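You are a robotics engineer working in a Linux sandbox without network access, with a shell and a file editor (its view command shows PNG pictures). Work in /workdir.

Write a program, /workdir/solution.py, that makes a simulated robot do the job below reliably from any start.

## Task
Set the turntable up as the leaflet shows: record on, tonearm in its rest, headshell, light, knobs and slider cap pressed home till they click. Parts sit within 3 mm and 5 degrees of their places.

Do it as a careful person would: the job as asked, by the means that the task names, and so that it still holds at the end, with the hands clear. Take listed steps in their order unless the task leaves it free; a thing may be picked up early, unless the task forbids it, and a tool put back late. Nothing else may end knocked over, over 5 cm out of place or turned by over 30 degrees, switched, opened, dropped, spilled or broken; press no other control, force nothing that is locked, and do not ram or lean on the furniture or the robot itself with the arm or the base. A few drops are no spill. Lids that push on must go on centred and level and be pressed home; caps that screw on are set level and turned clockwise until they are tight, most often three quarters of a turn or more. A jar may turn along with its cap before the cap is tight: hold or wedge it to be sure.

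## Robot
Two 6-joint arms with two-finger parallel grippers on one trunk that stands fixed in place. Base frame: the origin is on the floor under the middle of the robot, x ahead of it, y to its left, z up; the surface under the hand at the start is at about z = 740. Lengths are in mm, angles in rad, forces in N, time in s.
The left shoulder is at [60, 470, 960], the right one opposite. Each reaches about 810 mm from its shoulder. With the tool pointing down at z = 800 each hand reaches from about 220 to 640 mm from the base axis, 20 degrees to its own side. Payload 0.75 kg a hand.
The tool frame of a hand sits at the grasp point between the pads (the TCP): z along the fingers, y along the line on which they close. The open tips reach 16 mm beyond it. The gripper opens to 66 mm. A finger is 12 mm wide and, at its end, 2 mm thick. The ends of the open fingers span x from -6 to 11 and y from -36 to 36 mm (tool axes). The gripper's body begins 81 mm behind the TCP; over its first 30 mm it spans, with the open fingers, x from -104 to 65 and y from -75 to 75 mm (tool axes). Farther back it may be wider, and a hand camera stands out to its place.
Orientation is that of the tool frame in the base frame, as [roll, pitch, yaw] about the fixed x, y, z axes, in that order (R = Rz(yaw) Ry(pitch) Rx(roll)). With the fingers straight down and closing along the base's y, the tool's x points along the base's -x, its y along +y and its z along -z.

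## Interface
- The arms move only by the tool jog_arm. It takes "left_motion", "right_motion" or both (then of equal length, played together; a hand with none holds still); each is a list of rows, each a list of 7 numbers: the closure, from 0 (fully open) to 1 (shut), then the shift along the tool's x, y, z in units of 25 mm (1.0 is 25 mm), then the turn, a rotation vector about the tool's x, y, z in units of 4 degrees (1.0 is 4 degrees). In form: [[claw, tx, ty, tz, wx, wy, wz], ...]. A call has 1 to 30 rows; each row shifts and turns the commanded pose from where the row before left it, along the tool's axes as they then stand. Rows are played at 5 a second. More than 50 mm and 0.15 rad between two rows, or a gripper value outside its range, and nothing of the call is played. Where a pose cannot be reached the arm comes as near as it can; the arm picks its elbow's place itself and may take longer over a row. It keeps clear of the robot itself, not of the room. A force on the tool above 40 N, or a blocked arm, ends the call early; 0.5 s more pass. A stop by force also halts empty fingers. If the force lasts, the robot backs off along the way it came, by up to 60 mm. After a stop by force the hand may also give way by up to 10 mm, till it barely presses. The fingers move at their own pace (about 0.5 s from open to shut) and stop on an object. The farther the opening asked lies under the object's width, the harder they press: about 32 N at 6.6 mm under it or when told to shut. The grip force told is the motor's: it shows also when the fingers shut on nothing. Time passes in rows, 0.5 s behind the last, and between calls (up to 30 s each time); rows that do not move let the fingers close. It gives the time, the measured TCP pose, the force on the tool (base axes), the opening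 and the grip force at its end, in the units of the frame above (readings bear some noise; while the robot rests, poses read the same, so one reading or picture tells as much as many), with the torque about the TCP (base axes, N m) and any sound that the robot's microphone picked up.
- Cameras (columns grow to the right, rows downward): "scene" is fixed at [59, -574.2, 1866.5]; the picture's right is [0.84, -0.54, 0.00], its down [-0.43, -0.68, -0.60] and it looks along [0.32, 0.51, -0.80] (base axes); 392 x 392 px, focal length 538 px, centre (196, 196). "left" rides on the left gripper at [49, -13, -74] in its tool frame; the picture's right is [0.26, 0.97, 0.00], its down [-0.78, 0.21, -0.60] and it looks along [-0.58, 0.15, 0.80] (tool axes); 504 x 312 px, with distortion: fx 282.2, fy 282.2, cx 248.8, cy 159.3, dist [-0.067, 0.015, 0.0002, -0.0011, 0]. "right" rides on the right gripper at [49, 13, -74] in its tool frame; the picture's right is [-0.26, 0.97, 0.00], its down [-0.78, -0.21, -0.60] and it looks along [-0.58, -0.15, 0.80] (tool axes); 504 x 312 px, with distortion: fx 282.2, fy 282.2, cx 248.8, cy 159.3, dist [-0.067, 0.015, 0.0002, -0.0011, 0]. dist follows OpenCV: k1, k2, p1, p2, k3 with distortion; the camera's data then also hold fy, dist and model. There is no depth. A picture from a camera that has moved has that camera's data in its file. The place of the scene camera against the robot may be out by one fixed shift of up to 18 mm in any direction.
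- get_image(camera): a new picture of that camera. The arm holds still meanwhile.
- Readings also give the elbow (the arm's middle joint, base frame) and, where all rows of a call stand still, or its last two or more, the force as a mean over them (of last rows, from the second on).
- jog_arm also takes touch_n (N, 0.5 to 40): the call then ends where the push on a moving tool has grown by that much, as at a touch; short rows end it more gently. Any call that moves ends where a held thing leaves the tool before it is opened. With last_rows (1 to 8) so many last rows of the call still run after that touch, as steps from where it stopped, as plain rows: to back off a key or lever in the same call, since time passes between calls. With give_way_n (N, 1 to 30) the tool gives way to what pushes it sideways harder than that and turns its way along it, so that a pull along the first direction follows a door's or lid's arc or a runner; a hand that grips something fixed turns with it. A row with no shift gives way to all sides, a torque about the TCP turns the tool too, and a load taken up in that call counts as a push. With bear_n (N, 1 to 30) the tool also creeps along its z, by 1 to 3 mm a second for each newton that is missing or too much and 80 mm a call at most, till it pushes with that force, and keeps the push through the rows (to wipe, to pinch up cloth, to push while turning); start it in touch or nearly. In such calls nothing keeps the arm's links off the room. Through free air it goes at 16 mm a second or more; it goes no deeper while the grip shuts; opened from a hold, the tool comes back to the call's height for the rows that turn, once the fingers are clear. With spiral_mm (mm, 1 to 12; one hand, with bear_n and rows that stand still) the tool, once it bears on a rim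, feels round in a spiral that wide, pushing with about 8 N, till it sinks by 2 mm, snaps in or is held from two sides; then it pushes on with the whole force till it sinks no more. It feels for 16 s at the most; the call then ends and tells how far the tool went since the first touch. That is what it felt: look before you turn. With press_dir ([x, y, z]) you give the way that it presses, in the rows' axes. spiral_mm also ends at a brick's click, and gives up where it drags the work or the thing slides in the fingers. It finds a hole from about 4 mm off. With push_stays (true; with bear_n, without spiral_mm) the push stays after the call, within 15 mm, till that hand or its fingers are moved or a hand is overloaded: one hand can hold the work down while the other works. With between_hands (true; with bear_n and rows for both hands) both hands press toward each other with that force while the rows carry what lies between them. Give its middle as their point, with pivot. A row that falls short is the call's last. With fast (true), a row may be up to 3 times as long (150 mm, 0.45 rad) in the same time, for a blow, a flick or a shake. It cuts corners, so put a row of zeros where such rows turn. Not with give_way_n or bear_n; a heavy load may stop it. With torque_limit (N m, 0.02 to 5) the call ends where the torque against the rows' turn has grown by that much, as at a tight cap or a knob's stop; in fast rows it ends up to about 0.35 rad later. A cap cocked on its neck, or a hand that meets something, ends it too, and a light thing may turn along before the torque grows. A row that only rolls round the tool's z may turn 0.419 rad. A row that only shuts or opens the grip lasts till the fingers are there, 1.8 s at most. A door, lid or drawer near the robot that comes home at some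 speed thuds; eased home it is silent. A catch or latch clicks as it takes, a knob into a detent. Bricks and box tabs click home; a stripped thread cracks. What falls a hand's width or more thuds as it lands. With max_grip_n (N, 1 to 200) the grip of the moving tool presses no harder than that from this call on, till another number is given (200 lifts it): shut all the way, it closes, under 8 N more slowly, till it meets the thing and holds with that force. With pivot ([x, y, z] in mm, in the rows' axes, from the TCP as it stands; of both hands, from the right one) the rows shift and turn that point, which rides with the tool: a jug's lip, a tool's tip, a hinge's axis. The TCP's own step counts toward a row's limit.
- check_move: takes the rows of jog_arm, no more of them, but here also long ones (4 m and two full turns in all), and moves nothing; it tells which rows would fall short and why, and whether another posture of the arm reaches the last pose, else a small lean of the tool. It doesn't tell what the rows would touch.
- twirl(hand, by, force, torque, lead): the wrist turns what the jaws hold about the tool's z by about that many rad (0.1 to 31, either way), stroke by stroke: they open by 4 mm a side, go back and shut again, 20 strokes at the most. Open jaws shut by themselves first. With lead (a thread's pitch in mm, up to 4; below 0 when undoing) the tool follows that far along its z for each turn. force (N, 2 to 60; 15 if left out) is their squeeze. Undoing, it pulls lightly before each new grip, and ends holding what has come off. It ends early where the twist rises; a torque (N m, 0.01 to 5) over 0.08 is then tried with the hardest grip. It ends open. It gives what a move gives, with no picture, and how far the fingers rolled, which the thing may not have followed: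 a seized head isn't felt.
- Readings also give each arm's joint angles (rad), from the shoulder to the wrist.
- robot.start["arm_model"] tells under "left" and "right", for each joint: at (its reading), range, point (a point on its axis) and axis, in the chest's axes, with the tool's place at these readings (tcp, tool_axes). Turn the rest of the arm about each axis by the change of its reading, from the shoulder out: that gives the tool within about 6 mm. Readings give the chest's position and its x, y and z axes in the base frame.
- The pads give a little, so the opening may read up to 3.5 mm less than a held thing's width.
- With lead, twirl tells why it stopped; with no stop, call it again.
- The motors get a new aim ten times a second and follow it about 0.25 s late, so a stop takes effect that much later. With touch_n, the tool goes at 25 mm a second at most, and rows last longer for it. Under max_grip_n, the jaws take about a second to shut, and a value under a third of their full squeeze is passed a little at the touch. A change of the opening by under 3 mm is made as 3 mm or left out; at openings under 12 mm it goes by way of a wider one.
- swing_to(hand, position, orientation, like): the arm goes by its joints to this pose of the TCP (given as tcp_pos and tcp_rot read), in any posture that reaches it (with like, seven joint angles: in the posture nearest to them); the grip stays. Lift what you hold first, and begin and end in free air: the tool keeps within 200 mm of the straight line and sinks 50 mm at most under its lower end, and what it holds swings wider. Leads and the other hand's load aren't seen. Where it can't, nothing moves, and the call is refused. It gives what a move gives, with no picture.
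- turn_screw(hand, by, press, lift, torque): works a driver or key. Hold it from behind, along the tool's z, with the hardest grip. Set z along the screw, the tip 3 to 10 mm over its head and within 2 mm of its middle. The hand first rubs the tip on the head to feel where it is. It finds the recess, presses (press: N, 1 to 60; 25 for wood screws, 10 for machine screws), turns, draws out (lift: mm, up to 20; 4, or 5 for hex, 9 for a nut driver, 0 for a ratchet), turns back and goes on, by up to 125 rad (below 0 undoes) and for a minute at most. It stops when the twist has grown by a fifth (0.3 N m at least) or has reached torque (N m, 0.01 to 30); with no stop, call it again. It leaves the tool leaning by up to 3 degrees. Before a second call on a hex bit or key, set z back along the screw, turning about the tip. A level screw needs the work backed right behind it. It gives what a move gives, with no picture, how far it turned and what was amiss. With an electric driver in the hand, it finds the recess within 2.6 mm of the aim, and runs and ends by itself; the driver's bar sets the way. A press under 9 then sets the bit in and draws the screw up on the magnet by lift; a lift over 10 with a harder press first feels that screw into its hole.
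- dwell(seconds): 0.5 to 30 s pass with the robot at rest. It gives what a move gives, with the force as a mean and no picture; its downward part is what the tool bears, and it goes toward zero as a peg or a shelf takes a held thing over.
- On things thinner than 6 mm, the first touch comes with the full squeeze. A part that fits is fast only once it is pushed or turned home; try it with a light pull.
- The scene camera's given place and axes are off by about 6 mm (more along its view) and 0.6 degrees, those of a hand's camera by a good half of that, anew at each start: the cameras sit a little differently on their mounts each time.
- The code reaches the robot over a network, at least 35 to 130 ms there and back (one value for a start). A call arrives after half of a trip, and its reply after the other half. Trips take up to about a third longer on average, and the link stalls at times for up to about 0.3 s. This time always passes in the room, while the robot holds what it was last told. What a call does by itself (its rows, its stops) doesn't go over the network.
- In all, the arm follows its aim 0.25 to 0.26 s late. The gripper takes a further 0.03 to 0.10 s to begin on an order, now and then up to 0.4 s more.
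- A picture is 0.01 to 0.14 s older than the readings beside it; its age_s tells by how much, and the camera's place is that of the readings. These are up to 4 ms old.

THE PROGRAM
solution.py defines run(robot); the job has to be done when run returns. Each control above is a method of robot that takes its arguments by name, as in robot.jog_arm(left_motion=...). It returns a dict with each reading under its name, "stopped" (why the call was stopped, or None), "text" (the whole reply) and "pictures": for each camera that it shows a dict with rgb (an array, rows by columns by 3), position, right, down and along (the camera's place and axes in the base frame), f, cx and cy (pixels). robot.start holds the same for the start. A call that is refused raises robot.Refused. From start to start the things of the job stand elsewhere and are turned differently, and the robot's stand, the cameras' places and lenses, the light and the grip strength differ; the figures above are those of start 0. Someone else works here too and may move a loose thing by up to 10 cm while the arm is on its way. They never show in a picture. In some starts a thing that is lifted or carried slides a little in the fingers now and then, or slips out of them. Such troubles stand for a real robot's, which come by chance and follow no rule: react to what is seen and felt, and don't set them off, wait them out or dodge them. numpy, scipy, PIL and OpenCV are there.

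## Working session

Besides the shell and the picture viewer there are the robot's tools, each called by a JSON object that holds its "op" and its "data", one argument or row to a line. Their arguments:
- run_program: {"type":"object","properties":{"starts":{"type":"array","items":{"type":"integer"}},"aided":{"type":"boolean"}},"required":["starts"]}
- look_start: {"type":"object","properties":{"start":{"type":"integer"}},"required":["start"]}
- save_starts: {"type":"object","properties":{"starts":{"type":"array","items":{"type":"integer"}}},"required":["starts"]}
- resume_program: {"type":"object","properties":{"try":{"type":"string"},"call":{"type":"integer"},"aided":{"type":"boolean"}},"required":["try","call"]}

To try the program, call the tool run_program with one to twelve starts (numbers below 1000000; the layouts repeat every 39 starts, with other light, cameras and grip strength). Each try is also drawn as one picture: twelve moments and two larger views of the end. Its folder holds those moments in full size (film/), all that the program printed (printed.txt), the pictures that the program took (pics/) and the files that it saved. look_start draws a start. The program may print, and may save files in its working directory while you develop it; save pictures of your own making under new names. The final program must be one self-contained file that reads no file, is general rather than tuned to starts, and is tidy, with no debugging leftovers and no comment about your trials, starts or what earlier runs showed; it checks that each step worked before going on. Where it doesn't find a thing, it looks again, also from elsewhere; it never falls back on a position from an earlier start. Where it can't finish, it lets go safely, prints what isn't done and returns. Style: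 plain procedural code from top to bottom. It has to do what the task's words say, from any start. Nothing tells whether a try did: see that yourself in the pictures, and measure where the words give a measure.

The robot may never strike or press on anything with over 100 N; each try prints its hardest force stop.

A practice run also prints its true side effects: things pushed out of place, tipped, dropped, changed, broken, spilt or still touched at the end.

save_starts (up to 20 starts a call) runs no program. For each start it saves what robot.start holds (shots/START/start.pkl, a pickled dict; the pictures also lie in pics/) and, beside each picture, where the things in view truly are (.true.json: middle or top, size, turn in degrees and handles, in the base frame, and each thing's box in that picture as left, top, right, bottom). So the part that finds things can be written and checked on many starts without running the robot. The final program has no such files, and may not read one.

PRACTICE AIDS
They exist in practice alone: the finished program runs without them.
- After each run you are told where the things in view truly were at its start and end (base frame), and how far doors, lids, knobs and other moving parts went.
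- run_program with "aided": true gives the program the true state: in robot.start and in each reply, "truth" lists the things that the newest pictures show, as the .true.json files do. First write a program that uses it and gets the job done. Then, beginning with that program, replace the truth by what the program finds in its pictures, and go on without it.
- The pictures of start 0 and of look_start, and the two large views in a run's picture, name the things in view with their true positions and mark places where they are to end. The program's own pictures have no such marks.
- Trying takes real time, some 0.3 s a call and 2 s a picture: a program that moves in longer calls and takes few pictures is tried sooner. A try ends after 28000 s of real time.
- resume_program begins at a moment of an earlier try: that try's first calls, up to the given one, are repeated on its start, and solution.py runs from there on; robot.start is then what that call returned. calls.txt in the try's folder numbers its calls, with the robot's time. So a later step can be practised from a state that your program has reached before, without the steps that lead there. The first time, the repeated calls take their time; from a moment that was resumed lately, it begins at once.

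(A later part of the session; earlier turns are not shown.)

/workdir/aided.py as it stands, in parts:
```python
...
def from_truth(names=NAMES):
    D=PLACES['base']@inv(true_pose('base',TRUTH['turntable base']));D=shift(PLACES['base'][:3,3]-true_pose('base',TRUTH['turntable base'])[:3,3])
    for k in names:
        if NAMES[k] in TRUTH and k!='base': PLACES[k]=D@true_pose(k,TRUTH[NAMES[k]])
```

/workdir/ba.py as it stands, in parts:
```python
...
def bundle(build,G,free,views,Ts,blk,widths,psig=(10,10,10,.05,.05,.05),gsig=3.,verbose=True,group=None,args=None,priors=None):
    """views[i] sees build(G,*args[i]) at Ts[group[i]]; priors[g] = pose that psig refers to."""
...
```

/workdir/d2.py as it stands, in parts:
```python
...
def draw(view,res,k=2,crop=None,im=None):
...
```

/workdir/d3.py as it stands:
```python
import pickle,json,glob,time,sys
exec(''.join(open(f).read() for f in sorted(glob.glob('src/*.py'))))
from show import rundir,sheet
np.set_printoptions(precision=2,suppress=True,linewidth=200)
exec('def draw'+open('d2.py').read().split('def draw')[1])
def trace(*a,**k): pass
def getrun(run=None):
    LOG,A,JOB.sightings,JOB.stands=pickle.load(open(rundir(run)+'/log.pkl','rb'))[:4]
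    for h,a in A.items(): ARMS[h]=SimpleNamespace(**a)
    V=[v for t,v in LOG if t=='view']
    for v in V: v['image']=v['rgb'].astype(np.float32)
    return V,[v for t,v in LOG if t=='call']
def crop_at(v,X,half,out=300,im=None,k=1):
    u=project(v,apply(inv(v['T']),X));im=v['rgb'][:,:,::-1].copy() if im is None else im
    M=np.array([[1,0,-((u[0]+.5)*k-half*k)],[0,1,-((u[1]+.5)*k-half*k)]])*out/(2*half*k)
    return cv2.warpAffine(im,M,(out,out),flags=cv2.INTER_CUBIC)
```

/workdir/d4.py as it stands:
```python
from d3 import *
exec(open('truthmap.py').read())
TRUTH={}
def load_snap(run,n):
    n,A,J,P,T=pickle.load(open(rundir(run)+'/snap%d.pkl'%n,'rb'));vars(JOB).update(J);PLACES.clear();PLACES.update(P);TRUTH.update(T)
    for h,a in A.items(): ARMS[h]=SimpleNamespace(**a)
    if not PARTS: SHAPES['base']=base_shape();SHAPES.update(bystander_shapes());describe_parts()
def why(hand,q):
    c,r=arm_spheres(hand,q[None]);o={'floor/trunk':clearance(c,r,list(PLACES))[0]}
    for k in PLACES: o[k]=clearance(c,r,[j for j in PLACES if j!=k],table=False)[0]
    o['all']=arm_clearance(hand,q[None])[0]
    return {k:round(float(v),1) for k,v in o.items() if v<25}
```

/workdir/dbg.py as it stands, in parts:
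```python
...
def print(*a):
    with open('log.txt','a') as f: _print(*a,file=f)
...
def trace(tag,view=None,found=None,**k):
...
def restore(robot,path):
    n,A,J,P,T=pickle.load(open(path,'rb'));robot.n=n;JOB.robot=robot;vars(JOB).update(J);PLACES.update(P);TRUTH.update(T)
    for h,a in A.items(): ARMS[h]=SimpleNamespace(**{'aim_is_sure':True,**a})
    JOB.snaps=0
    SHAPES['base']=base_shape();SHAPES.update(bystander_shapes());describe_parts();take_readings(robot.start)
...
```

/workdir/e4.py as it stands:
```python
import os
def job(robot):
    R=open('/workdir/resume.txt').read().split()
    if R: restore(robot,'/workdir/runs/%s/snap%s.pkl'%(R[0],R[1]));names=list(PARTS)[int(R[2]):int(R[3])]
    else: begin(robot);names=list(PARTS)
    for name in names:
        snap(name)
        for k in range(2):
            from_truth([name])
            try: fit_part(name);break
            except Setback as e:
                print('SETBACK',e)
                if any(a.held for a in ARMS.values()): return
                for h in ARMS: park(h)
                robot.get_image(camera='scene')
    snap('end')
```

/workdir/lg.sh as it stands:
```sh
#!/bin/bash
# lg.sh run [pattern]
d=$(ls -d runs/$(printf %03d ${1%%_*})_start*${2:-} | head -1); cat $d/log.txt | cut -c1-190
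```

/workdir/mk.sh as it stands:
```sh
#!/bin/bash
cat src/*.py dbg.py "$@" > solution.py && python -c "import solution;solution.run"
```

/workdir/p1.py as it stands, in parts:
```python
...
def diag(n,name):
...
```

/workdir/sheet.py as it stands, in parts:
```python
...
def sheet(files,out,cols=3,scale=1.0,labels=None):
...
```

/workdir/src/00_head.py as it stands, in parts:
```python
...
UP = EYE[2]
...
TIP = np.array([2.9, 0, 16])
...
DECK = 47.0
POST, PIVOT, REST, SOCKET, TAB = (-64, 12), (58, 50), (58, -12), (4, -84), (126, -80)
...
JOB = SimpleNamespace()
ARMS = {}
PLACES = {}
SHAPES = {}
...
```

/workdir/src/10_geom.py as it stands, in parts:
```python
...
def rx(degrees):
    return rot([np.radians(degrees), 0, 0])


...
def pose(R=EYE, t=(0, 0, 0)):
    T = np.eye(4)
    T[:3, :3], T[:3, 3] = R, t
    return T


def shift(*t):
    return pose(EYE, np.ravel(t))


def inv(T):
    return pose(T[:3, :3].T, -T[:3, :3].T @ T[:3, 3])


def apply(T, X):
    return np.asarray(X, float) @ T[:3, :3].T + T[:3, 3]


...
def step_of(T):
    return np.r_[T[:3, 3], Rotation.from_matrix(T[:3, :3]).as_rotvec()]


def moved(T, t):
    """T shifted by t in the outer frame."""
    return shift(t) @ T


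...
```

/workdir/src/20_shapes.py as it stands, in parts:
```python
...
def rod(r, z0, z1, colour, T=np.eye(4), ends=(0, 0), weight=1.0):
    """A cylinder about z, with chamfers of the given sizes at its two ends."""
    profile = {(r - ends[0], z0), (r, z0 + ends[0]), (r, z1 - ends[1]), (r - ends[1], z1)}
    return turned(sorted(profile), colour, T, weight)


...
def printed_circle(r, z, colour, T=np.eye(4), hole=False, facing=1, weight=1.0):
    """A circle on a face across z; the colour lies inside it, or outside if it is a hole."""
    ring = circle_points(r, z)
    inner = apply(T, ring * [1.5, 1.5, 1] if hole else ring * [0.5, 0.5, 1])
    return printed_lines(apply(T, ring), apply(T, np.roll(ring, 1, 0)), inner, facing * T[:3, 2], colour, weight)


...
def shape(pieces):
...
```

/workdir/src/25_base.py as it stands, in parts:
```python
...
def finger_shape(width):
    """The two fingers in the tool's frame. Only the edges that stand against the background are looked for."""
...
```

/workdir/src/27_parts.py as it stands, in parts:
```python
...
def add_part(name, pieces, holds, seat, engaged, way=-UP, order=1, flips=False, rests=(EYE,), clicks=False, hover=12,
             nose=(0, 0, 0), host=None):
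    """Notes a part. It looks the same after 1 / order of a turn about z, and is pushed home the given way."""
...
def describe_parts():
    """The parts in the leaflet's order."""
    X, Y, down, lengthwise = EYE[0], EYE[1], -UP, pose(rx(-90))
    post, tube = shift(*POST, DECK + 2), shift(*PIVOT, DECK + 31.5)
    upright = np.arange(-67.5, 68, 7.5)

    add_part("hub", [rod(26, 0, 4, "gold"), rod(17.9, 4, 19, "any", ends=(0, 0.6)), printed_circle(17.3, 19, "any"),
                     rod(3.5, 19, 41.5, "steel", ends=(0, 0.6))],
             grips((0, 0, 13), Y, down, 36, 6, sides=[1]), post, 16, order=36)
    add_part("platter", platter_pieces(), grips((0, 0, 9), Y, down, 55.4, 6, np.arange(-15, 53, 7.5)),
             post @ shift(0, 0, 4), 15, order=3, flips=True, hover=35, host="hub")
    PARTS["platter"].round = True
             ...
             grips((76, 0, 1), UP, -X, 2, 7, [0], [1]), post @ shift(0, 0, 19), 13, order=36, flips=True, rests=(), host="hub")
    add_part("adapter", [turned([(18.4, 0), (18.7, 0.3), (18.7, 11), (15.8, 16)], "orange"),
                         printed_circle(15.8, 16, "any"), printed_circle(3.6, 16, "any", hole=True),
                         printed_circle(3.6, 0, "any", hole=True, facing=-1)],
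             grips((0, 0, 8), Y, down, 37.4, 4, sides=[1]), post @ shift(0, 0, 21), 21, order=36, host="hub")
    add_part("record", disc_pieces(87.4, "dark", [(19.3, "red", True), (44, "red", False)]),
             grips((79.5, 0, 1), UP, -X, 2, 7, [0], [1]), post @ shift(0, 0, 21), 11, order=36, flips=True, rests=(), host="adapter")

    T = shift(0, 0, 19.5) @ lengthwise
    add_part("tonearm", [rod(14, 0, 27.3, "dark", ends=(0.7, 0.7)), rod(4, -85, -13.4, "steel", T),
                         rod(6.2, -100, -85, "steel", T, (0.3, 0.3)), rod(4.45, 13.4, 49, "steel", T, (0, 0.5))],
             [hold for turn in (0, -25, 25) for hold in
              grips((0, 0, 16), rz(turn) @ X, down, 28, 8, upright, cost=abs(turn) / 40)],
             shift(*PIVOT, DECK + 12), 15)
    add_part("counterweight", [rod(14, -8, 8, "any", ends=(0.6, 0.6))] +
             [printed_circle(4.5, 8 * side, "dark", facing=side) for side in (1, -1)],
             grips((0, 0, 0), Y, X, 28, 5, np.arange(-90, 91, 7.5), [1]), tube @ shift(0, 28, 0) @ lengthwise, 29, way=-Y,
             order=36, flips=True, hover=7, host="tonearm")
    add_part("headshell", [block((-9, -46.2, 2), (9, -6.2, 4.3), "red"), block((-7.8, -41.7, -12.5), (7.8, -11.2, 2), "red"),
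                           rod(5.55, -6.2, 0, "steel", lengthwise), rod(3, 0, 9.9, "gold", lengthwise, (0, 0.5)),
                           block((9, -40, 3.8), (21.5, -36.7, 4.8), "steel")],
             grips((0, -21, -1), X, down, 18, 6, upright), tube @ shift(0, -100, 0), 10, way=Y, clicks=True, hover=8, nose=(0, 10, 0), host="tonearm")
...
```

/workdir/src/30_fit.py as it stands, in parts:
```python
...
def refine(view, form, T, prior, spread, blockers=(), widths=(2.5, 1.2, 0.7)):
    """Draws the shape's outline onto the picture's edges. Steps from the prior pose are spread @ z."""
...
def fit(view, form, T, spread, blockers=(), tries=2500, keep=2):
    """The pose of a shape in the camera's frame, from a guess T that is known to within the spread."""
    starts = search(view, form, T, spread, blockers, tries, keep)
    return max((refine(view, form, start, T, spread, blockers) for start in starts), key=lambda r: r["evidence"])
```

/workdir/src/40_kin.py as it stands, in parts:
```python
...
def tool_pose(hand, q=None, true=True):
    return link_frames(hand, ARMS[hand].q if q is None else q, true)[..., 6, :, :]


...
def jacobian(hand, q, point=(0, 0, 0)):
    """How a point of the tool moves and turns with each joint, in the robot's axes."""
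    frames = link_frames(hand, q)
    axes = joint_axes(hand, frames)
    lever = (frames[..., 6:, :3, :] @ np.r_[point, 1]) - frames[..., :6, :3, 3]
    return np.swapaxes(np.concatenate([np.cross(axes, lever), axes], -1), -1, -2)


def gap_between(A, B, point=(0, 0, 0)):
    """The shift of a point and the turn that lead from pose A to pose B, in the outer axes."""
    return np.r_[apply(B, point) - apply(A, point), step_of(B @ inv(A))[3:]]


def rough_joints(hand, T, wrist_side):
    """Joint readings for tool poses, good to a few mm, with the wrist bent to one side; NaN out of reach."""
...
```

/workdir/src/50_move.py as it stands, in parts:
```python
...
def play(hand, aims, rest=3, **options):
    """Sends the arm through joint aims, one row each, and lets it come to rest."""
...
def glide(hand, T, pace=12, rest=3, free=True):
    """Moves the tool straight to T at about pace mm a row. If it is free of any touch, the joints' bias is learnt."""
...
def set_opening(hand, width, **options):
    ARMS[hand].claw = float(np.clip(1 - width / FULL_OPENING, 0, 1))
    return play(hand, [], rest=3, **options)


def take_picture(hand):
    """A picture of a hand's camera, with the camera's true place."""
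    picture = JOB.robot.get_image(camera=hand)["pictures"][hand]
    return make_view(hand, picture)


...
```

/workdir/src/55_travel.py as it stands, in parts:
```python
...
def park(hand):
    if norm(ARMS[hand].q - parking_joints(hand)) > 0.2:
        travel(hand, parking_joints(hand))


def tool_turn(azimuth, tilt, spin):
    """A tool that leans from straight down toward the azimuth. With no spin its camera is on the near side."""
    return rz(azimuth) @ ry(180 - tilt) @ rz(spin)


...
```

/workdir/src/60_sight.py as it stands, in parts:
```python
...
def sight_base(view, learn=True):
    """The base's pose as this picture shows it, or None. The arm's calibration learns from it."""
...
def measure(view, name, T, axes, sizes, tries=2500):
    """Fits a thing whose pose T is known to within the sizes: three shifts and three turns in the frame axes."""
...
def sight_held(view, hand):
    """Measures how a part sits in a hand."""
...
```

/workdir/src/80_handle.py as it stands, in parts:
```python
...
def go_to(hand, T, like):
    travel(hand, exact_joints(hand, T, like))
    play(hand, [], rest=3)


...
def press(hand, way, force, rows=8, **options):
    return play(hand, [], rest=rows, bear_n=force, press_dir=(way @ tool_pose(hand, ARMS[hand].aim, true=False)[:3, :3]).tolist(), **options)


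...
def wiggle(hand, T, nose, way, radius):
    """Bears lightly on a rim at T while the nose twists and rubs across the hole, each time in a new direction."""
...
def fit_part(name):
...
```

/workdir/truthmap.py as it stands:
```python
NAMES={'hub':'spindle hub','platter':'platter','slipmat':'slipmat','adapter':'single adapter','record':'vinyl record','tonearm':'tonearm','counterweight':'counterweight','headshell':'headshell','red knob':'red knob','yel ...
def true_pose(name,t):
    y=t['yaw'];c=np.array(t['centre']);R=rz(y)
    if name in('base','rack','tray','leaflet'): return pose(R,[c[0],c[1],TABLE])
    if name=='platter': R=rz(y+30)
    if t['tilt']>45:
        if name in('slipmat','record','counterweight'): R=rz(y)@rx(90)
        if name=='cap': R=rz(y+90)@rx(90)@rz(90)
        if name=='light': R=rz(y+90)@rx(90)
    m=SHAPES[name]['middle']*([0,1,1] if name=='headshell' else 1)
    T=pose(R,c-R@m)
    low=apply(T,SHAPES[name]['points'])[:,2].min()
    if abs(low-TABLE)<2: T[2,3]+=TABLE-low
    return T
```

View /workdir/v/a.png

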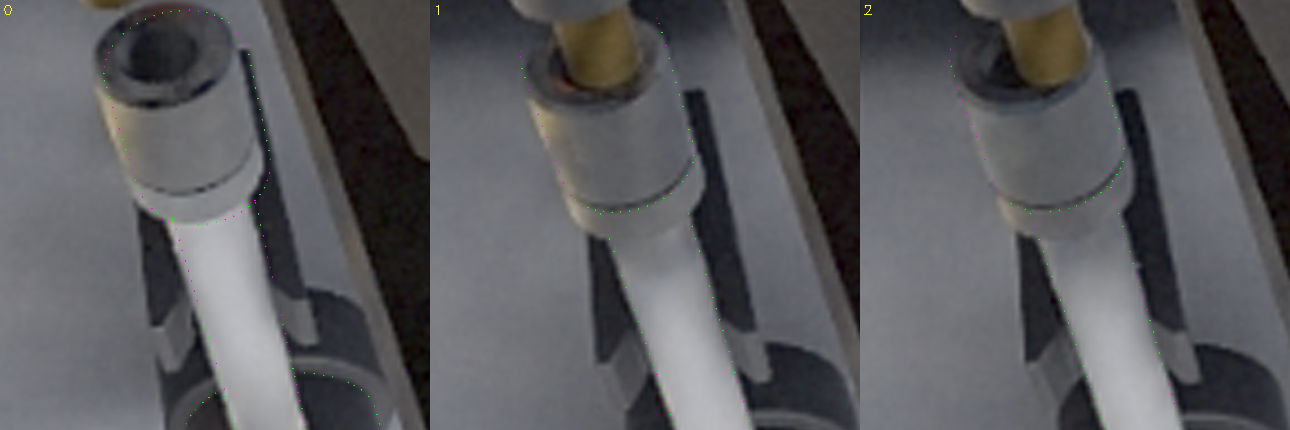

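```bash
cd /workdir && cat ba.py; cat m5.py | head -40
```

```text
from scipy.spatial import cKDTree
def bundle(build,G,free,views,Ts,blk,widths,psig=(10,10,10,.05,.05,.05),gsig=3.,verbose=True,group=None,args=None,priors=None):
    """views[i] sees build(G,*args[i]) at Ts[group[i]]; priors[g] = pose that psig refers to."""
    rng=np.random.default_rng(0);G={k:v+(rng.uniform(-.003,.003) if k in free else 0) for k,v in G.items()};G0=dict(G);Ts=list(Ts)
    group=list(range(len(views))) if group is None else group;args=args or [()]*len(views);priors=priors or list(Ts)
    gs=np.array([gsig.get(k,3.) if isinstance(gsig,dict) else gsig for k in free])
    for w in widths:
        M={}
        for a in set(args):
            form=build(G,*a);e=form['edges'];D=[]
            key=lambda e:np.c_[e['mid'],e['piece']]
            for k in free:
                e2=build({**G,k:G[k]+1e-5},*a)['edges'];d,j=cKDTree(key(e2)).query(key(e))
                D.append((e2['mid'][j]-e['mid'])/1e-5*(d<1e-3)[:,None])
            M[a]=(form,cKDTree(key(e)),np.array(D).reshape(len(free),len(e['mid']),3))
        data=[]
        for v,g,b,a in zip(views,group,blk,args):
            form,tree,D=M[a];T=Ts[g];l=outline(v,form,T,b)
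            if len(l['X'])<10: continue
            off,sc=edge_candidates(v,l,np.ceil(2.5*w))
            J=np.einsum('ni,nij->nj',l['normal'],pixel_motion(v,T,l['X']))
            data.append((g,l,off,sc,J,np.einsum('nj,knj->nk',J[:,:3],D[:,tree.query(np.c_[l['X'],l['piece']])[1]])))
        n=len(Ts);x=np.zeros(6*n+len(free));x0=np.r_[np.concatenate([step_of(inv(p)@T) for p,T in zip(priors,Ts)]),[G[k]-G0[k] for k in free]]
        P=1/np.r_[np.tile(psig,n),gs]**2
        for it in range(6):
            H=np.diag(P);rhs=-P*(x+x0);res=[]
            for g,l,off,sc,J,K in data:
                ix=np.r_[6*g:6*g+6,6*n:len(x)];A=np.c_[J,K];miss=off-(A@x[ix])[:,None];ww=w*(1 if it<3 else .75)
                li=sc**2*np.exp(-.5*(miss/ww)**2);b=li.argmax(1);r=np.arange(len(b));wt=li[r,b]/(li[r,b]+.06)/ww**2;m=miss[r,b]
                H[np.ix_(ix,ix)]+=(A.T*wt)@A;rhs[ix]+=(A.T*wt)@m;res.append(((wt*m*m).sum(),wt.sum(),len(wt)/ww**2))
            x+=np.linalg.solve(H,rhs)
        for k,d in zip(free,x[6*n:]): G[k]+=d
        Ts=[T@step_pose(x[6*i:6*i+6]) for i,T in enumerate(Ts)];res=np.sum(res,0)
        if verbose: print(w,'rms',np.sqrt(res[0]/res[1]).round(3),'w',(res[1]/res[2]).round(3),'max dg',np.abs(np.r_[x[6*n:],0]).max().round(2))
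    print({k:round(float(G[k]),2) for k in G});print('sig',{k:round(float(s),2) for k,s in zip(free,np.sqrt(np.diag(np.linalg.inv(H)))[6*n:]) if s>.1})
    return G,Ts
from m3 import *
def leaflet(G):
    T=shift(0,G['y'],0)@pose(rx(-G['t']))
    return shape([block((-G['w'],0,0),(G['w'],3,G['l']),'light',T=T)])
I=lambda G:np.eye(4);ims=[]
G=dict(a=70.,b=55.,h0=8.,c=29.,g=3.,t=8.,a2=70.,h=40.)
ims+=measure('record rack',(50,51,52,54),rack,G,G,I,half=80)
G=dict(a=30.,b=55.,h0=16.,r=3.5,hx=0.,hy=25.,g=9.,t=4.,y0=-42.,y1=-18.,h=20.)
ims+=measure('parts block',(34,36,38,39,41),blk,G,G,I,(0,180),half=110)[:4]
G=dict(y=-96.,t=27.,w=210.,l=297.)
ims+=measure('leaflet',(32,53,54,55,56,57),leaflet,G,G,I,half=250)[:4]
sheet(ims,'v/a.png',4,1)
```

```bash
cd /workdir && cat > m6.py <<'E'
from d4 import *
exec(open('ba.py').read())
load_snap(26,125)
def arm(G):
    T=shift(0,0,G['h'])@pose(rx(-90));c=G['c']
    return shape([rod(14,0,G['top'],'any',ends=(.7,G['ch'])),rod(G['r'],G['b'],-13.4,'any',T),rod(c,-100,G['b'],'any',T,(.3,.3)),
      printed_circle(G['hole'],-100,'dark',T,facing=-1),rod(G['s'],13.4,G['e'],'any',T,(0,.5))])
G=dict(h=19.5,top=27.3,ch=.7,r=4.,b=-85.,c=6.2,hole=3.2,s=4.45,e=49.)
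views=[];Ts=[];blk=[]
for run,idx in ((28,(3,)),(27,(3,)),(26,(0,1,3,4,8)),(25,(0,1,3)),(22,(6,7,9,10,14))):
    V,C=getrun(run)
    for i in idx:
        v=V[i];F=[f for t,f in v.get('fits',[]) if t=='tonearm']
        if not F: continue
        b=[(finger_shape(v['width']),inv(v['cam']),.8)]
        for t,f in v['fits']:
            if t in('headshell','counterweight'): b.append((SHAPES[t],f['T'],.5))
        if 'counterweight' in v['places'] and run>26: b.append((SHAPES['counterweight'],inv(v['T'])@v['places']['counterweight'],.5))
        r=fit(v,arm(G),F[0]['T'],np.diag([.6,.6,.6,.025,.025,.015]),b);print(run,i,round(F[0]['support'],2),round(r['support'],2),r['count'],step_of(inv(F[0]['T'])@r['T'])*[1,1,1,57,57,57])
        views.append(v);Ts.append(r['T']);blk.append(b)
G,Ts=bundle(arm,G,list(G),views,Ts,blk,(2,1.5,1,1,.8),psig=(1,1,1,.03,.03,.03),gsig=1.)
ims=[]
for k in (0,1,2,5):
    v=views[k];v2=dict(v,rgb=(255*(v['rgb']/255.)**0.6).astype(np.uint8));r=refine(v,arm(G),Ts[k],Ts[k],np.eye(6)*1e-4,blk[k],(.7,))
    ims.append(crop_at(v,apply(v['T']@Ts[k],(0,-85,19.5)),36,330,draw(v2,r,4),4))
sheet(ims,'v/a.png',4,1)
E
python m6.py
```

```text
28 3 0.68 0.97 198 [-0.18 -0.85  0.39  0.2   0.06  0.58]
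27 3 0.71 0.98 191 [-0.33 -0.95  0.21 -1.69  0.9  -0.18]
26 0 0.82 0.92 262 [ 0.02  0.18  0.23  0.35  0.04 -0.04]
26 1 0.81 0.94 197 [-0.16  0.91  0.3   1.9   0.42 -0.04]
26 3 0.7 0.94 198 [ 0.07 -0.63 -0.16 -1.38 -0.16  0.05]
26 4 0.63 0.92 265 [-0.76 -0.28 -0.24 -0.59  1.78  0.18]
26 8 0.82 0.96 175 [-0.35 -0.09  0.02 -0.33  1.29  0.23]
25 0 0.86 0.98 263 [-0.07  0.14  0.24  0.24  0.29 -0.01]
25 1 0.86 0.94 191 [ 0.16  0.93  0.26  2.08 -0.4  -0.05]
25 3 0.72 0.9 184 [ 0.09  0.2   0.08  0.45 -0.23 -0.1 ]
22 6 0.85 0.95 260 [-0.13  0.16  0.15  0.28  0.41 -0.01]
22 7 0.81 0.92 202 [-0.12 -0.18 -0.08 -0.3   0.25  0.03]
22 9 0.68 0.91 201 [ 0.07 -0.82 -0.27 -1.8  -0.16  0.1 ]
22 10 0.7 0.97 247 [-0.11 -0.14 -0.02 -0.34  0.28  0.06]
22 14 0.74 0.94 175 [ 0.02 -0.19 -0.11 -0.32 -0.21  0.13]
2 rms 0.51 w 0.842 max dg 0.79
1.5 rms 0.433 w 0.835 max dg 0.14
1 rms 0.346 w 0.816 max dg 0.1
1 rms 0.343 w 0.815 max dg 0.08
0.8 rms 0.296 w 0.802 max dg 0.13
{'h': 19.83, 'top': 27.91, 'ch': 0.97, 'r': 3.98, 'b': -84.28, 'c': 6.25, 'hole': 3.15, 's': 4.5, 'e': 49.04}
sig {'h': 0.12, 'top': 0.25, 'ch': 0.28, 'e': 0.64}
```

View /workdir/v/a.png

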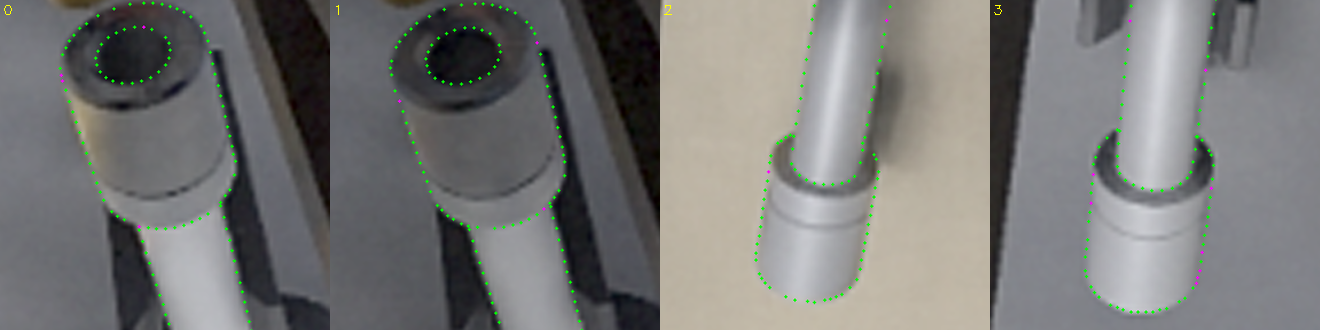

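```bash
cd /workdir && python - <<'E'
s=open('src/27_parts.py').read()
a=s.index('    T = shift(0, 0, 19.5) @ lengthwise');b=s.index('             [hold for turn in (0, -25, 25)')
s=s[:a]+'''    T = shift(0, 0, 19) @ lengthwise
    add_part("tonearm", [rod(14, 0, 27.1, "any", ends=(0.7, 0.9)), rod(4, -84.2, -13.4, "any", T),
                         rod(6.25, -100, -84.2, "any", T, (0.3, 0.3)), rod(4.5, 13.4, 49, "any", T, (0, 0.5)),
                         printed_circle(3.15, -100, "dark", T, facing=-1, weight=2)],
'''+s[b:]
s=s.replace("shift(*PIVOT, DECK + 12), 15)","shift(*PIVOT, DECK + 11.8), 15)").replace("shift(*PIVOT, DECK + 31.5)","shift(*PIVOT, DECK + 30.8)").replace('"steel"','"any"')
open('src/27_parts.py','w').write(s)
E
echo "016_start34 46 5 13" > resume.txt; ./mk.sh aided.py e4.py
```

```text
(no output)
```

{"op": "resume_program", "data": {
  "try": "016_start34",
  "call": 46,
  "aided": true
}}

```text
start 34: the program ran to its end; ended at 222 s after 98 calls; force stops 0; side effects: sd head is still touched; picture: runs/029_start34/film.png
truly, at the start (base frame, mm): turntable base middle [409.0, 17.0, 780.0], turned -96.0 degrees; spindle hub middle [217.0, 132.0, 761.0], turned -94.0 degrees; platter middle [287.0, 290.0, 747.0], turned -83.0 degrees; slipmat middle [503.0, 296.0, 832.0], turned -94.0 degrees; single adapter middle [203.0, -48.0, 748.0], turned -88.0 degrees; vinyl record middle [561.0, 292.0, 835.0], turned -94.0 degrees; tonearm middle [429.0, -189.0, 753.0], turned -94.0 degrees; counterweight middle [371.0, -258.0, 770.0], turned -91.0 degrees; headshell middle [271.0, -198.0, 749.0], turned -97.0 degrees; target light middle [378.0, -329.0, 747.0], turned 121.0 degrees; yellow knob middle [252.0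, -258.0, 749.0], turned 51.0 degrees; blue knob middle [238.0, 51.0, 749.0], turned 85.0 degrees; slider cap middle [565.0, -265.0, 747.0], turned -84.0 degrees; record rack middle [533.0, 294.0, 760.0], turned -94.0 degrees; parts block middle [396.0, -257.0, 750.0], turned -91.0 degrees; leaflet middle [712.0, -54.0, 873.0], turned -97.0 degrees
truly, at the end (base frame, mm): turntable base middle [409.0, 17.0, 780.0], turned -96.0 degrees; spindle hub middle [217.0, 132.0, 761.0], turned -94.0 degrees; platter middle [287.0, 290.0, 747.0], turned -83.0 degrees; slipmat middle [503.0, 296.0, 832.0], turned -94.0 degrees; vinyl record middle [561.0, 292.0, 835.0], turned -94.0 degrees; tonearm middle [428.0, -44.0, 811.0], turned -96.0 degrees; counterweight middle [481.0, -49.0, 816.0], turned 84.0 degrees; headshell middle [316.0, -31.0, 814.0], turned -96.0 degrees; target light middle [378.0, -329.0, 747.0], turned 121.0 degrees; yellow knob middle [252.0, -258.0, 749.0], turned 51.0 degrees; blue knob middle [238.0, 51.0, 749.0], turned 85.0 degrees; slider cap middle [565.0, -265.0, 747.0], turned -84.0 degrees; parts block middle [396.0, -257.0, 750.0], turned -91.0 degrees; leaflet middle [712.0, -54.0, 873.0], turned -97.0 degrees; record rack middle [533.0, 294.0, 760.0], turned -94.0 degrees
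```

```bash
cd /workdir && ./lg.sh 29 | grep -v -E "glide|settled|lifted|base v|shut|hold ch|support (0.[89]|1)"
```

```text
SNAP 46 tonearm
  46   54 PLAN tonearm 1.8 R15/15(cam above)
  58   71 PLAN tonearm 0.4 R15/15(cam above)
  66   81 close miss [-0.1 -0.0 -0.2 0.0 0.0 -0.0]
  67   82 in goal 10.7 left 11.2 miss [-0.1 0.0 -0.5 -0.3 0.3 -0.0] force [1.0 1.5 2.6]
  68   84 in goal 5.2 left 6.6 miss [-0.3 -0.2 -1.4 -0.2 0.3 0.4] force [-4.8 -6.1 1.8]
  69   86 in goal 0.6 left 0.7 miss [0.3 0.2 -0.1 0.1 -0.1 0.5] force [-5.9 -7.2 1.1]
  70   87 pressed n 4 off [-0.5 0.4 -0.4 0.0 0.0 -0.4] force [-6.0 -6.8 6.0]
  74   93 result off [-0.2 0.2 -0.1] tilt 0.3
SNAP 74 counterweight
  74   93 PLAN counterweight 0.8 R7/21(cam above)
  88  111 counterweight v6 support 0.76 count 122 surprise 0.2
  88  111 PLAN counterweight 0.7 R21/21(cam above)
  94  119 host change [-0.1 0.4 -0.0 0.5 -0.3 -0.4]
  98  124 close miss [0.9 -0.4 0.1 0.2 -0.0 -0.0]
  99  126 in goal 23.6 left 27.6 miss [-3.8 1.9 -1.2 -0.2 0.2 0.4] force [13.1 10.7 -4.8]
 100  133 wiggle left 24.2 miss [-0.6 0.4 0.8 0.2 -0.4 -0.1] force [-7.0 -7.0 0.7]
 101  134 in goal 18.2 left 17.5 miss [0.7 0.4 0.4 0.4 -0.2 -0.1] force [9.8 8.7 -3.8]
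 102  136 in goal 11.5 left 11.3 miss [0.2 0.3 0.9 -0.0 -0.2 0.0] force [9.3 8.1 -3.1]
 103  138 in goal 5.3 left 4.8 miss [0.5 0.2 0.6 -0.2 -0.1 0.1] force [9.0 8.5 -3.4]
 104  140 in goal 0 left -0.6 miss [0.6 0.3 0.3 -0.2 -0.1 0.0] force [9.0 8.6 -3.8]
 105  141 back off [0.4 -1.8 -0.6 -0.3 0.0 0.1] force [-0.7 -0.3 -1.0]
 109  146 result off [0.4 -1.7 -0.6] tilt 0.6
SNAP 109 headshell
 109  146 PLAN headshell 0.5 R0/0(cam above)
 121  163 PLAN headshell 0.2 R2/2(cam below)
 127  170 host change [0.0 0.1 -0.6 -0.7 0.5 -0.6]
 132  176 close miss [0.0 -0.4 -0.0 0.3 0.1 -0.2]
 133  178 in goal 5.5 left 9.9 miss [4.0 -3.0 -0.4 -0.1 -0.4 -0.4] force [-5.0 -6.2 1.2]
 134  185 wiggle left 9.3 miss [3.8 0.3 0.7 -0.1 0.1 -0.2] force [4.5 8.9 -2.6]
 135  186 in goal 3.3 left 9.1 miss [5.7 -0.7 1.3 0.4 -0.5 -0.6] force [-7.0 -9.8 1.1]
 136  193 wiggle left 8.6 miss [5.2 -0.5 0.1 0.3 0.3 -0.3] force [3.9 8.3 -2.6]
 137  195 in goal 2.6 left 9.0 miss [6.4 -0.8 -0.0 0.3 -0.4 -0.4] force [-6.9 -9.4 1.1]
 138  201 wiggle left 8.9 miss [6.4 -0.3 0.1 -0.0 0.3 -0.2] force [4.3 9.0 -2.5]
 139  203 in goal 2.9 left 9.2 miss [6.2 -1.0 0.3 0.4 -0.7 -0.6] force [-7.3 -10.0 1.6]
 140  210 wiggle left 9.1 miss [6.1 -0.7 0.3 0.2 0.1 -0.3] force [3.6 8.2 -2.4]
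 141  212 in goal 3.1 left 9.2 miss [6.1 -0.5 -0.3 0.4 -0.1 -0.3] force [-6.0 -8.6 0.6]
 142  218 wiggle left 8.9 miss [5.8 -0.4 0.9 0.4 0.0 -0.2] force [4.1 8.9 -3.3]
 143  220 in goal 2.9 left 9.0 miss [6.1 -0.6 0.9 0.7 -0.3 -0.4] force [-6.6 -9.8 0.2]
SETBACK blocked
```

```bash
cd /workdir && cat > e6.py <<'E'
def job(robot):
    restore(robot,'/workdir/runs/029_start34/snap109.pkl')
    global push_in
    def push_in(hand,T,nose,way,slack):
        def left(): return gap_between(tool_pose(hand), T, nose)[:3] @ way
        def look(tag):
            v=take_picture(hand);h=ARMS[hand].hold;sight_held(v,hand);b=sight_base(v,False);ARMS[hand].hold,h=h,ARMS[hand].hold
            f=measure(v,'tonearm',b@JOB.seated['tonearm'],b@JOB.seated['tonearm'],[.3,.3,.4,.025,.025,.012])
            trace(tag,left=left(),force=ARMS[hand].force,change=step_of(inv(f.T@shift(0,-100,19))@tool_pose(hand)@h),miss=step_of(inv(PLACES['base'])@b))
        look('entry')
        glide(hand,moved(T,-way*7),pace=3,free=False);look('adv')
        wiggle(hand,moved(T,-way*left()),nose,way,2);look('wig')
        for n in (3,5,7,9,11,13,16):
            press(hand,way,n,rows=6,push_stays=True);look('press %d'%n)
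            if left()<-8 or JOB.snaps: break
        return False
    from_truth(['headshell'])
    try: fit_part('headshell')
    except Setback: pass
E
./mk.sh aided.py e6.py
```

```text
(no output)
```

{"op": "resume_program", "data": {
  "try": "029_start34",
  "call": 109,
  "aided": true
}}

```text
start 34: the program crashed; ended at 198 s after 40 calls; force stops 0; side effects: sd head is still touched; picture: runs/030_start34/film.png
truly, at the start (base frame, mm): turntable base middle [409.0, 17.0, 780.0], turned -96.0 degrees; spindle hub middle [217.0, 132.0, 761.0], turned -94.0 degrees; platter middle [287.0, 290.0, 747.0], turned -83.0 degrees; slipmat middle [503.0, 296.0, 832.0], turned -94.0 degrees; single adapter middle [203.0, -48.0, 748.0], turned -88.0 degrees; vinyl record middle [561.0, 292.0, 835.0], turned -94.0 degrees; tonearm middle [429.0, -189.0, 753.0], turned -94.0 degrees; counterweight middle [371.0, -258.0, 770.0], turned -91.0 degrees; headshell middle [271.0, -198.0, 749.0], turned -97.0 degrees; target light middle [378.0, -329.0, 747.0], turned 121.0 degrees; yellow knob middle [252.0, -258.0, 749.0], turned 51.0 degrees; blue knob middle [238.0, 51.0, 749.0], turned 85.0 degrees; slider cap middle [565.0, -265.0, 747.0], turned -84.0 degrees; record rack middle [533.0, 294.0, 760.0], turned -94.0 degrees; parts block middle [396.0, -257.0, 750.0], turned -91.0 degrees; leaflet middle [712.0, -54.0, 873.0], turned -97.0 degrees
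truly, at the end (base frame, mm): turntable base middle [420.0, 20.0, 780.0], turned -95.0 degrees; spindle hub middle [217.0, 132.0, 761.0], turned -94.0 degrees; platter middle [287.0, 290.0, 747.0], turned -83.0 degrees; slipmat middle [503.0, 296.0, 832.0], turned -94.0 degrees; vinyl record middle [561.0, 292.0, 835.0], turned -94.0 degrees; tonearm middle [440.0, -38.0, 815.0], turned -99.0 degrees; counterweight middle [490.0, -46.0, 815.0], turned 71.0 degrees; headshell middle [344.0, -25.0, 822.0], turned -95.0 degrees; target light middle [378.0, -329.0, 747.0], turned 121.0 degrees; yellow knob middle [252.0, -258.0, 749.0], turned 51.0 degrees; blue knob middle [238.0, 51.0, 749.0], turned 85.0 degrees; slider cap middle [565.0, -265.0, 747.0], turned -84.0 degrees; parts block middle [396.0, -257.0, 750.0], turned -91.0 degrees; leaflet middle [712.0, -54.0, 873.0], turned -97.0 degrees; record rack middle [533.0, 294.0, 760.0], turned -94.0 degrees
Traceback (most recent call last):
  File "solution.py", line 1497, in run
    try: job(robot)
         ~~~^^^^^^^
  File "solution.py", line 1550, in job
    try: fit_part('headshell')
         ~~~~~~~~^^^^^^^^^^^^^
  File "solution.py", line 1427, in fit_part
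    return (lay_disc if name in DISCS else seat_part)(name, legs[0])
           ~~~~~~~~~~~~~~~~~~~~~~~~~~~~~~~~~~~~~~~~~~^^^^^^^^^^^^^^^
  File "solution.py", line 1357, in seat_part
    if not push_in(hand, T, nose, way, 4.5 if part.clicks else 2.5):
           ~~~~~~~^^^^^^^^^^^^^^^^^^^^^^^^^^^^^^^^^^^^^^^^^^^^^^^^^
  File "solution.py", line 1546, in push_in
    press(hand,way,n,rows=6,push_stays=True);look('press %d'%n)
                                             ~~~~^^^^^^^^^^^^^^
  File "solution.py", line 1540, in look
    f=measure(v,'tonearm',b@JOB.seated['tonearm'],b@JOB.seated['tonearm'],[.3,.3,.4,.025,.025,.012])
                          ~^~~~~~~~~~~~~~~~~~~~~~
ValueError: matmul: Input operand 0 does not have enough dimensions (has 0, gufunc core with signature (n?,k),(k,m?)->(n?,m?) requires 1)
```

```bash
cd /workdir && ./lg.sh 30 | grep -v -E "glide|settled|lifted|base v|shut|hold ch|support (0.[89]|1)"
```

```text
 109  146 PLAN headshell 0.5 R0/0(cam above)
 119  160 PLAN headshell 0.2 R1/1(cam below)
 125  167 host change [0.0 -0.0 -0.6 -0.8 0.5 -0.5]
 130  174 close miss [-0.5 -0.1 -0.4 0.1 0.2 -0.3]
 131  174 entry left 11.0 force [0.4 0.2 -3.4] change [-0.3 -11.2 0.3 0.3 -0.2 0.3] miss [0.1 0.2 0.3 0.0 0.0 -0.0]
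 133  176 adv left 9.5 force [-5.0 -7.8 0.7] change [-0.1 -9.9 -0.9 1.3 -0.1 0.5] miss [-0.1 -0.0 0.1 0.0 0.1 0.0]
 135  183 wig left 8.5 force [4.2 9.5 -2.5] change [0.0 -9.0 -0.7 0.9 -0.0 -0.6] miss [-0.4 0.2 0.2 0.0 0.1 0.0]
 137  185 press 3 left 5.5 force [-3.9 -1.8 -2.0] change [-0.1 -6.8 2.5 2.1 0.4 1.9] miss [0.3 0.2 -0.1 0.0 0.0 0.0]
 139  187 press 5 left 4.4 force [-9.9 -8.4 -0.2] change [0.0 -6.1 2.4 2.1 0.6 2.2] miss [0.3 0.4 -0.1 0.0 0.0 0.0]
 141  189 press 7 left 4.1 force [-12.0 -10.2 0.9] change [-0.2 -5.8 3.0 1.6 0.5 2.4] miss [0.2 0.5 0.0 0.0 0.0 0.0]
 143  192 press 9 left 3.9 force [-14.0 -12.1 2.2] change [0.1 -5.6 2.5 1.4 0.3 3.0] miss [0.4 0.4 -0.1 0.0 0.0 -0.0]
 145  194 press 11 left 3.7 force [-16.4 -14.1 4.1] change [-0.1 -5.4 3.1 1.8 -0.1 3.2] miss [0.4 0.3 -0.2 0.0 -0.0 0.0]
 147  196 press 13 left 1.8 force [-17.9 -14.9 4.7] change [-0.0 -5.4 2.2 3.8 0.1 3.4] miss [-0.6 2.0 -0.1 0.0 0.0 -0.0]
```

```bash
cd /workdir && cat > t2.py <<'E'
from d4 import *
load_snap(29,109);V,C=getrun(30);ims=[];lab=[]
for i in (4,6,7,8,11,12,13,14):
    if i>=len(V): break
    v=V[i];f=[f for t,f in v['fits'] if t=='headshell'][0];X=apply(v['T']@f['T'],(0,3,0))
    v2=dict(v,rgb=(255*(v['rgb']/255.)**0.6).astype(np.uint8));im=None
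    for t,f in v['fits']:
        if t!='base': im=draw(v2,f,6,im=im)
    ims.append(crop_at(v,X,45,330,im,6));lab.append(str(v['n']))
sheet(ims,'v/a.png',4,1,lab)
E
python t2.py
```

```text
(no output)
```

View /workdir/v/a.png

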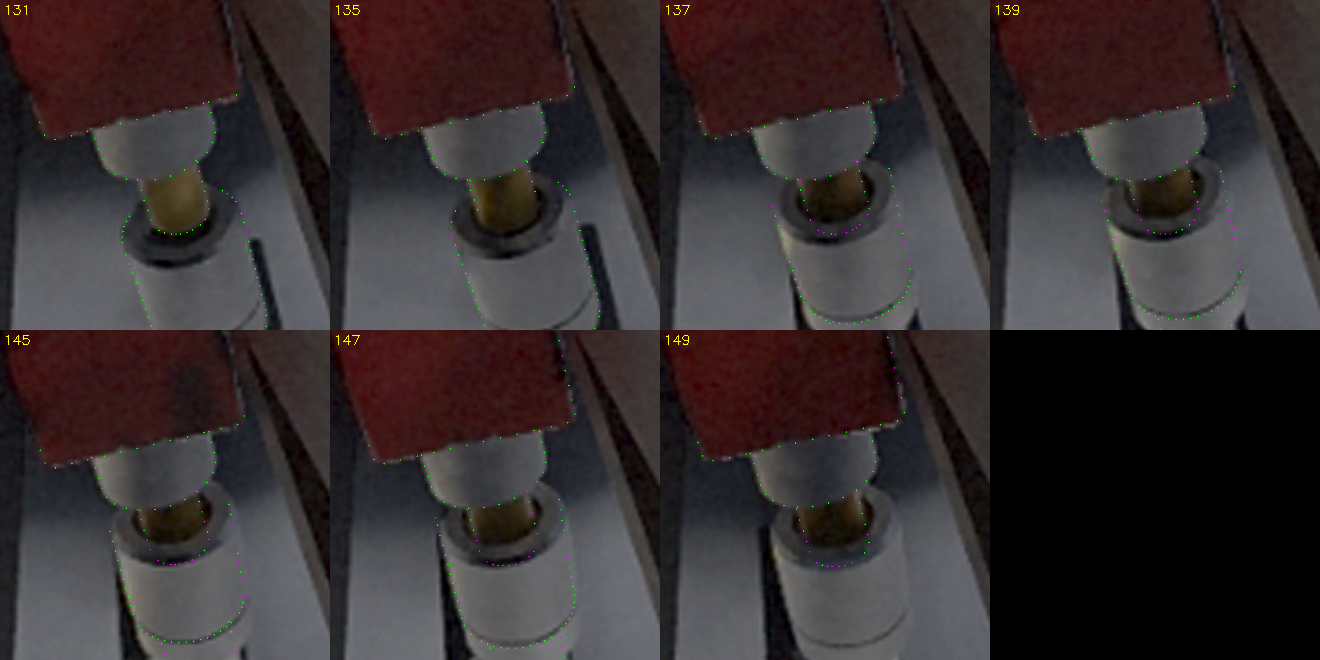

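```bash
cd /workdir && cat > e6.py <<'E'
def job(robot):
    restore(robot,'/workdir/runs/016_start34/snap46.pkl')
    park('left');hand='right';arm=ARMS[hand];set_opening(hand,0)
    for R,spot in ((tool_turn(50,0,0),(30,-60)),(tool_turn(10,35,40),(-30,-20))):
        T=pose(R,apply(PLACES['base'],(*spot,DECK+40)));go_to(hand,T,rough_joints(hand,T,1))
        T=moved(T,-UP*(40-16*-R[2,2]+2));glide(hand,T,pace=3,free=False);a0=arm.aim.copy();q0=arm.q.copy();J=jacobian(hand,q0,TIP)
        C=np.array([21,4,4.4,96,27,96])/1e6
        for F in [(0,0,-5),(0,0,-10),(0,0,-15),(0,0,-20),(3,0,-20),(6,0,-20),(0,0,-20),(-3,0,-20),(-6,0,-20),(0,0,-20),(0,3,-20),(0,6,-20),(0,0,-20),(0,-3,-20),(0,-6,-20),(0,0,-20),(0,0,-10),(0,0,0)]:
            a=a0+C*(np.array(F)@J[:3]);play(hand,np.linspace(arm.aim,a,5)[1:],rest=4)
            print(F,arm.force,np.array(JOB.reply['right_torque']),gap_between(tool_pose(hand,q0),tool_pose(hand),TIP)*[1,1,1,57,57,57])
        glide(hand,moved(T,UP*60),free=False)
E
./mk.sh aided.py e6.py
```

```text
(no output)
```

{"op": "resume_program", "data": {
  "try": "016_start34",
  "call": 46
}}

```text
start 34: the program ran to its end; ended at 156 s after 47 calls; force stops 0; side effects: none; picture: runs/031_start34/film.png
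truly, at the start (base frame, mm): turntable base middle [409.0, 17.0, 780.0], turned -96.0 degrees; spindle hub middle [217.0, 132.0, 761.0], turned -94.0 degrees; platter middle [287.0, 290.0, 747.0], turned -83.0 degrees; slipmat middle [503.0, 296.0, 832.0], turned -94.0 degrees; single adapter middle [203.0, -48.0, 748.0], turned -88.0 degrees; vinyl record middle [561.0, 292.0, 835.0], turned -94.0 degrees; tonearm middle [429.0, -189.0, 753.0], turned -94.0 degrees; counterweight middle [371.0, -258.0, 770.0], turned -91.0 degrees; headshell middle [271.0, -198.0, 749.0], turned -97.0 degrees; target light middle [378.0, -329.0, 747.0], turned 121.0 degrees; yellow knob middle [252.0, -258.0, 749.0], turned 51.0 degrees; blue knob middle [238.0, 51.0, 749.0], turned 85.0 degrees; slider cap middle [565.0, -265.0, 747.0], turned -84.0 degrees; record rack middle [533.0, 294.0, 760.0], turned -94.0 degrees; parts block middle [396.0, -257.0, 750.0], turned -91.0 degrees; leaflet middle [712.0, -54.0, 873.0], turned -97.0 degrees
truly, at the end (base frame, mm): turntable base middle [409.0, 17.0, 780.0], turned -96.0 degrees; spindle hub middle [217.0, 132.0, 761.0], turned -94.0 degrees; platter middle [287.0, 290.0, 747.0], turned -83.0 degrees; slipmat middle [503.0, 296.0, 832.0], turned -94.0 degrees; vinyl record middle [561.0, 292.0, 835.0], turned -94.0 degrees; tonearm middle [429.0, -189.0, 753.0], turned -94.0 degrees; counterweight middle [371.0, -258.0, 770.0], turned -91.0 degrees; headshell middle [271.0, -198.0, 749.0], turned -97.0 degrees; target light middle [378.0, -329.0, 747.0], turned 121.0 degrees; yellow knob middle [252.0, -258.0, 749.0], turned 51.0 degrees; slider cap middle [565.0, -265.0, 747.0], turned -84.0 degrees; record rack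 middle [533.0, 294.0, 760.0], turned -94.0 degrees; parts block middle [396.0, -257.0, 750.0], turned -91.0 degrees; leaflet middle [712.0, -54.0, 873.0], turned -97.0 degrees
```

```bash
cd /workdir && ./lg.sh 31
```

```text
(0, 0, -5) [ 1.44  3.64 11.66] [-0.25  0.19 -0.08] [-0.02  0.11  0.02  0.05  0.05  0.17]
(0, 0, -10) [-0.26  0.87 15.35] [-0.24  0.2   0.01] [-0.19  0.11 -0.    0.18 -0.05  0.21]
(0, 0, -15) [ 0.68  2.09 21.18] [-0.25  0.36  0.04] [-0.13  0.25 -0.15  0.23 -0.07  0.21]
(0, 0, -20) [ 2.44  5.81 26.58] [-0.33  0.41 -0.11] [-0.1   0.27 -0.12  0.29 -0.1   0.2 ]
(3, 0, -20) [-10.49  -4.59  25.74] [-0.07  0.49 -0.19] [-0.21 -0.1  -0.3  -0.52 -1.12  1.  ]
(6, 0, -20) [-19.54  -7.62  27.25] [-0.08  0.64 -0.38] [-0.13 -0.53 -0.5  -1.42 -2.18  2.07]
(0, 0, -20) [-0.99 -0.95 27.45] [-0.25  0.29 -0.01] [-0.05  0.29 -0.19 -0.14 -0.15  0.29]
(-3, 0, -20) [ 7.23  1.49 26.61] [-0.3   0.14  0.13] [-0.17  0.86 -0.2   0.51  0.89 -0.64]
(-6, 0, -20) [ 9.24 -5.57 23.71] [ 0.08 -0.24  0.05] [-2.07  1.94  0.33  1.47  2.73 -2.05]
(0, 0, -20) [ 0.09  2.49 27.49] [-0.26  0.47 -0.18] [-2.1   0.76 -0.16  0.04  0.17  0.07]
(0, 3, -20) [ -4.18 -12.37  27.45] [-0.21  0.14  0.02] [-2.    1.11 -0.07  0.27  0.48 -0.2 ]
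(0, 6, -20) [  0.44 -11.62  29.94] [-0.7   0.3   0.09] [-1.83  1.68  0.09  0.81  1.22 -0.92]
(0, 0, -20) [ 0.23  3.43 26.55] [-0.27  0.46 -0.3 ] [-1.97  1.05 -0.06  0.25  0.35 -0.24]
(0, -3, -20) [ 0.74 11.51 25.48] [-0.16  0.51 -0.26] [-2.26  0.79 -0.11 -0.25 -0.44  0.48]
(0, -6, -20) [-5.3   8.72 22.54] [ 0.19  0.44 -0.23] [-2.6   0.5  -0.32 -1.06 -1.25  1.39]
(0, 0, -20) [-4.49 -5.68 24.  ] [-0.01  0.11  0.01] [-2.4   0.99 -0.23 -0.41 -0.09  0.58]
(0, 0, -10) [ 0.33  3.21 16.45] [-0.19  0.18  0.  ] [-2.18  0.98 -0.32 -0.48 -0.09  0.52]
(0, 0, 0) [-0.32  1.01  8.52] [-0.18  0.14  0.01] [-2.09  0.89 -0.22 -0.39 -0.13  0.5 ]
(0, 0, -5) [-1.37 -5.71 13.47] [-0.01 -0.08 -0.07] [ 0.19  0.34 -0.13  1.02  1.21 -1.28]
(0, 0, -10) [ 1.8  -1.53 18.17] [ 0.03 -0.17  0.03] [ 0.18  0.41 -0.27  1.93  2.29 -2.21]
(0, 0, -15) [ 4.36 -0.47 22.14] [ 0.28 -0.18  0.01] [-0.12  0.36 -0.38  3.37  3.88 -3.54]
(0, 0, -20) [ 7.9   7.12 28.37] [ 0.11 -0.17 -0.08] [ 0.08  0.44 -0.72  4.6   5.38 -4.71]
(3, 0, -20) [ 1.22  4.12 26.23] [ 0.25  0.09 -0.21] [ 0.01 -0.03 -0.83  4.3   5.04 -4.43]
(6, 0, -20) [-5.83  0.01 25.23] [0.39 0.19 0.03] [-0.13 -0.33 -0.78  3.21  3.79 -3.27]
(0, 0, -20) [ 5.67 -0.5  28.63] [ 0.32 -0.27  0.2 ] [-0.13  0.41 -0.8   4.24  4.96 -4.37]
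(-3, 0, -20) [14.98  8.39 26.18] [ 0.39 -0.38  0.02] [-0.46  0.51 -0.79  5.34  6.32 -5.49]
(-6, 0, -20) [16.3   1.73 29.31] [ 0.16 -0.31 -0.09] [-3.8   0.91 -0.64  6.13  7.92 -6.49]
(0, 0, -20) [ 4.36  1.43 28.04] [ 0.14  0.1  -0.17] [-3.96  0.3  -0.96  4.72  6.35 -4.94]
(0, 3, -20) [ 5.13 -2.43 30.86] [ 0.07  0.03 -0.13] [-3.75  0.59 -0.95  4.74  6.01 -4.91]
(0, 6, -20) [ 3.08 -9.93 32.71] [-0.11  0.06 -0.14] [-3.46  0.98 -0.93  4.81  5.92 -4.77]
(0, 0, -20) [ 3.48 -2.02 29.32] [0.38 0.06 0.03] [-3.87  0.36 -1.01  4.72  5.91 -4.77]
(0, -3, -20) [ 3.87  2.93 27.23] [ 0.41  0.07 -0.02] [-4.2   0.09 -0.84  4.67  5.93 -4.92]
(0, -6, -20) [ 2.15  5.05 26.27] [ 0.66 -0.09  0.16] [-4.45 -0.28 -0.86  4.49  5.92 -4.86]
(0, 0, -20) [ 3.64 -0.67 29.64] [ 0.34  0.1  -0.08] [-4.22 -0.13 -0.74  4.47  5.9  -4.93]
(0, 0, -10) [-0.76 -3.19 18.55] [ 0.21  0.06 -0.1 ] [-3.91 -0.01 -0.61  2.39  3.11 -2.49]
(0, 0, 0) [ -5.02 -10.83   8.2 ] [ 0.11  0.08 -0.03] [-1.88  2.72  0.03  0.53  0.27  0.18]
```

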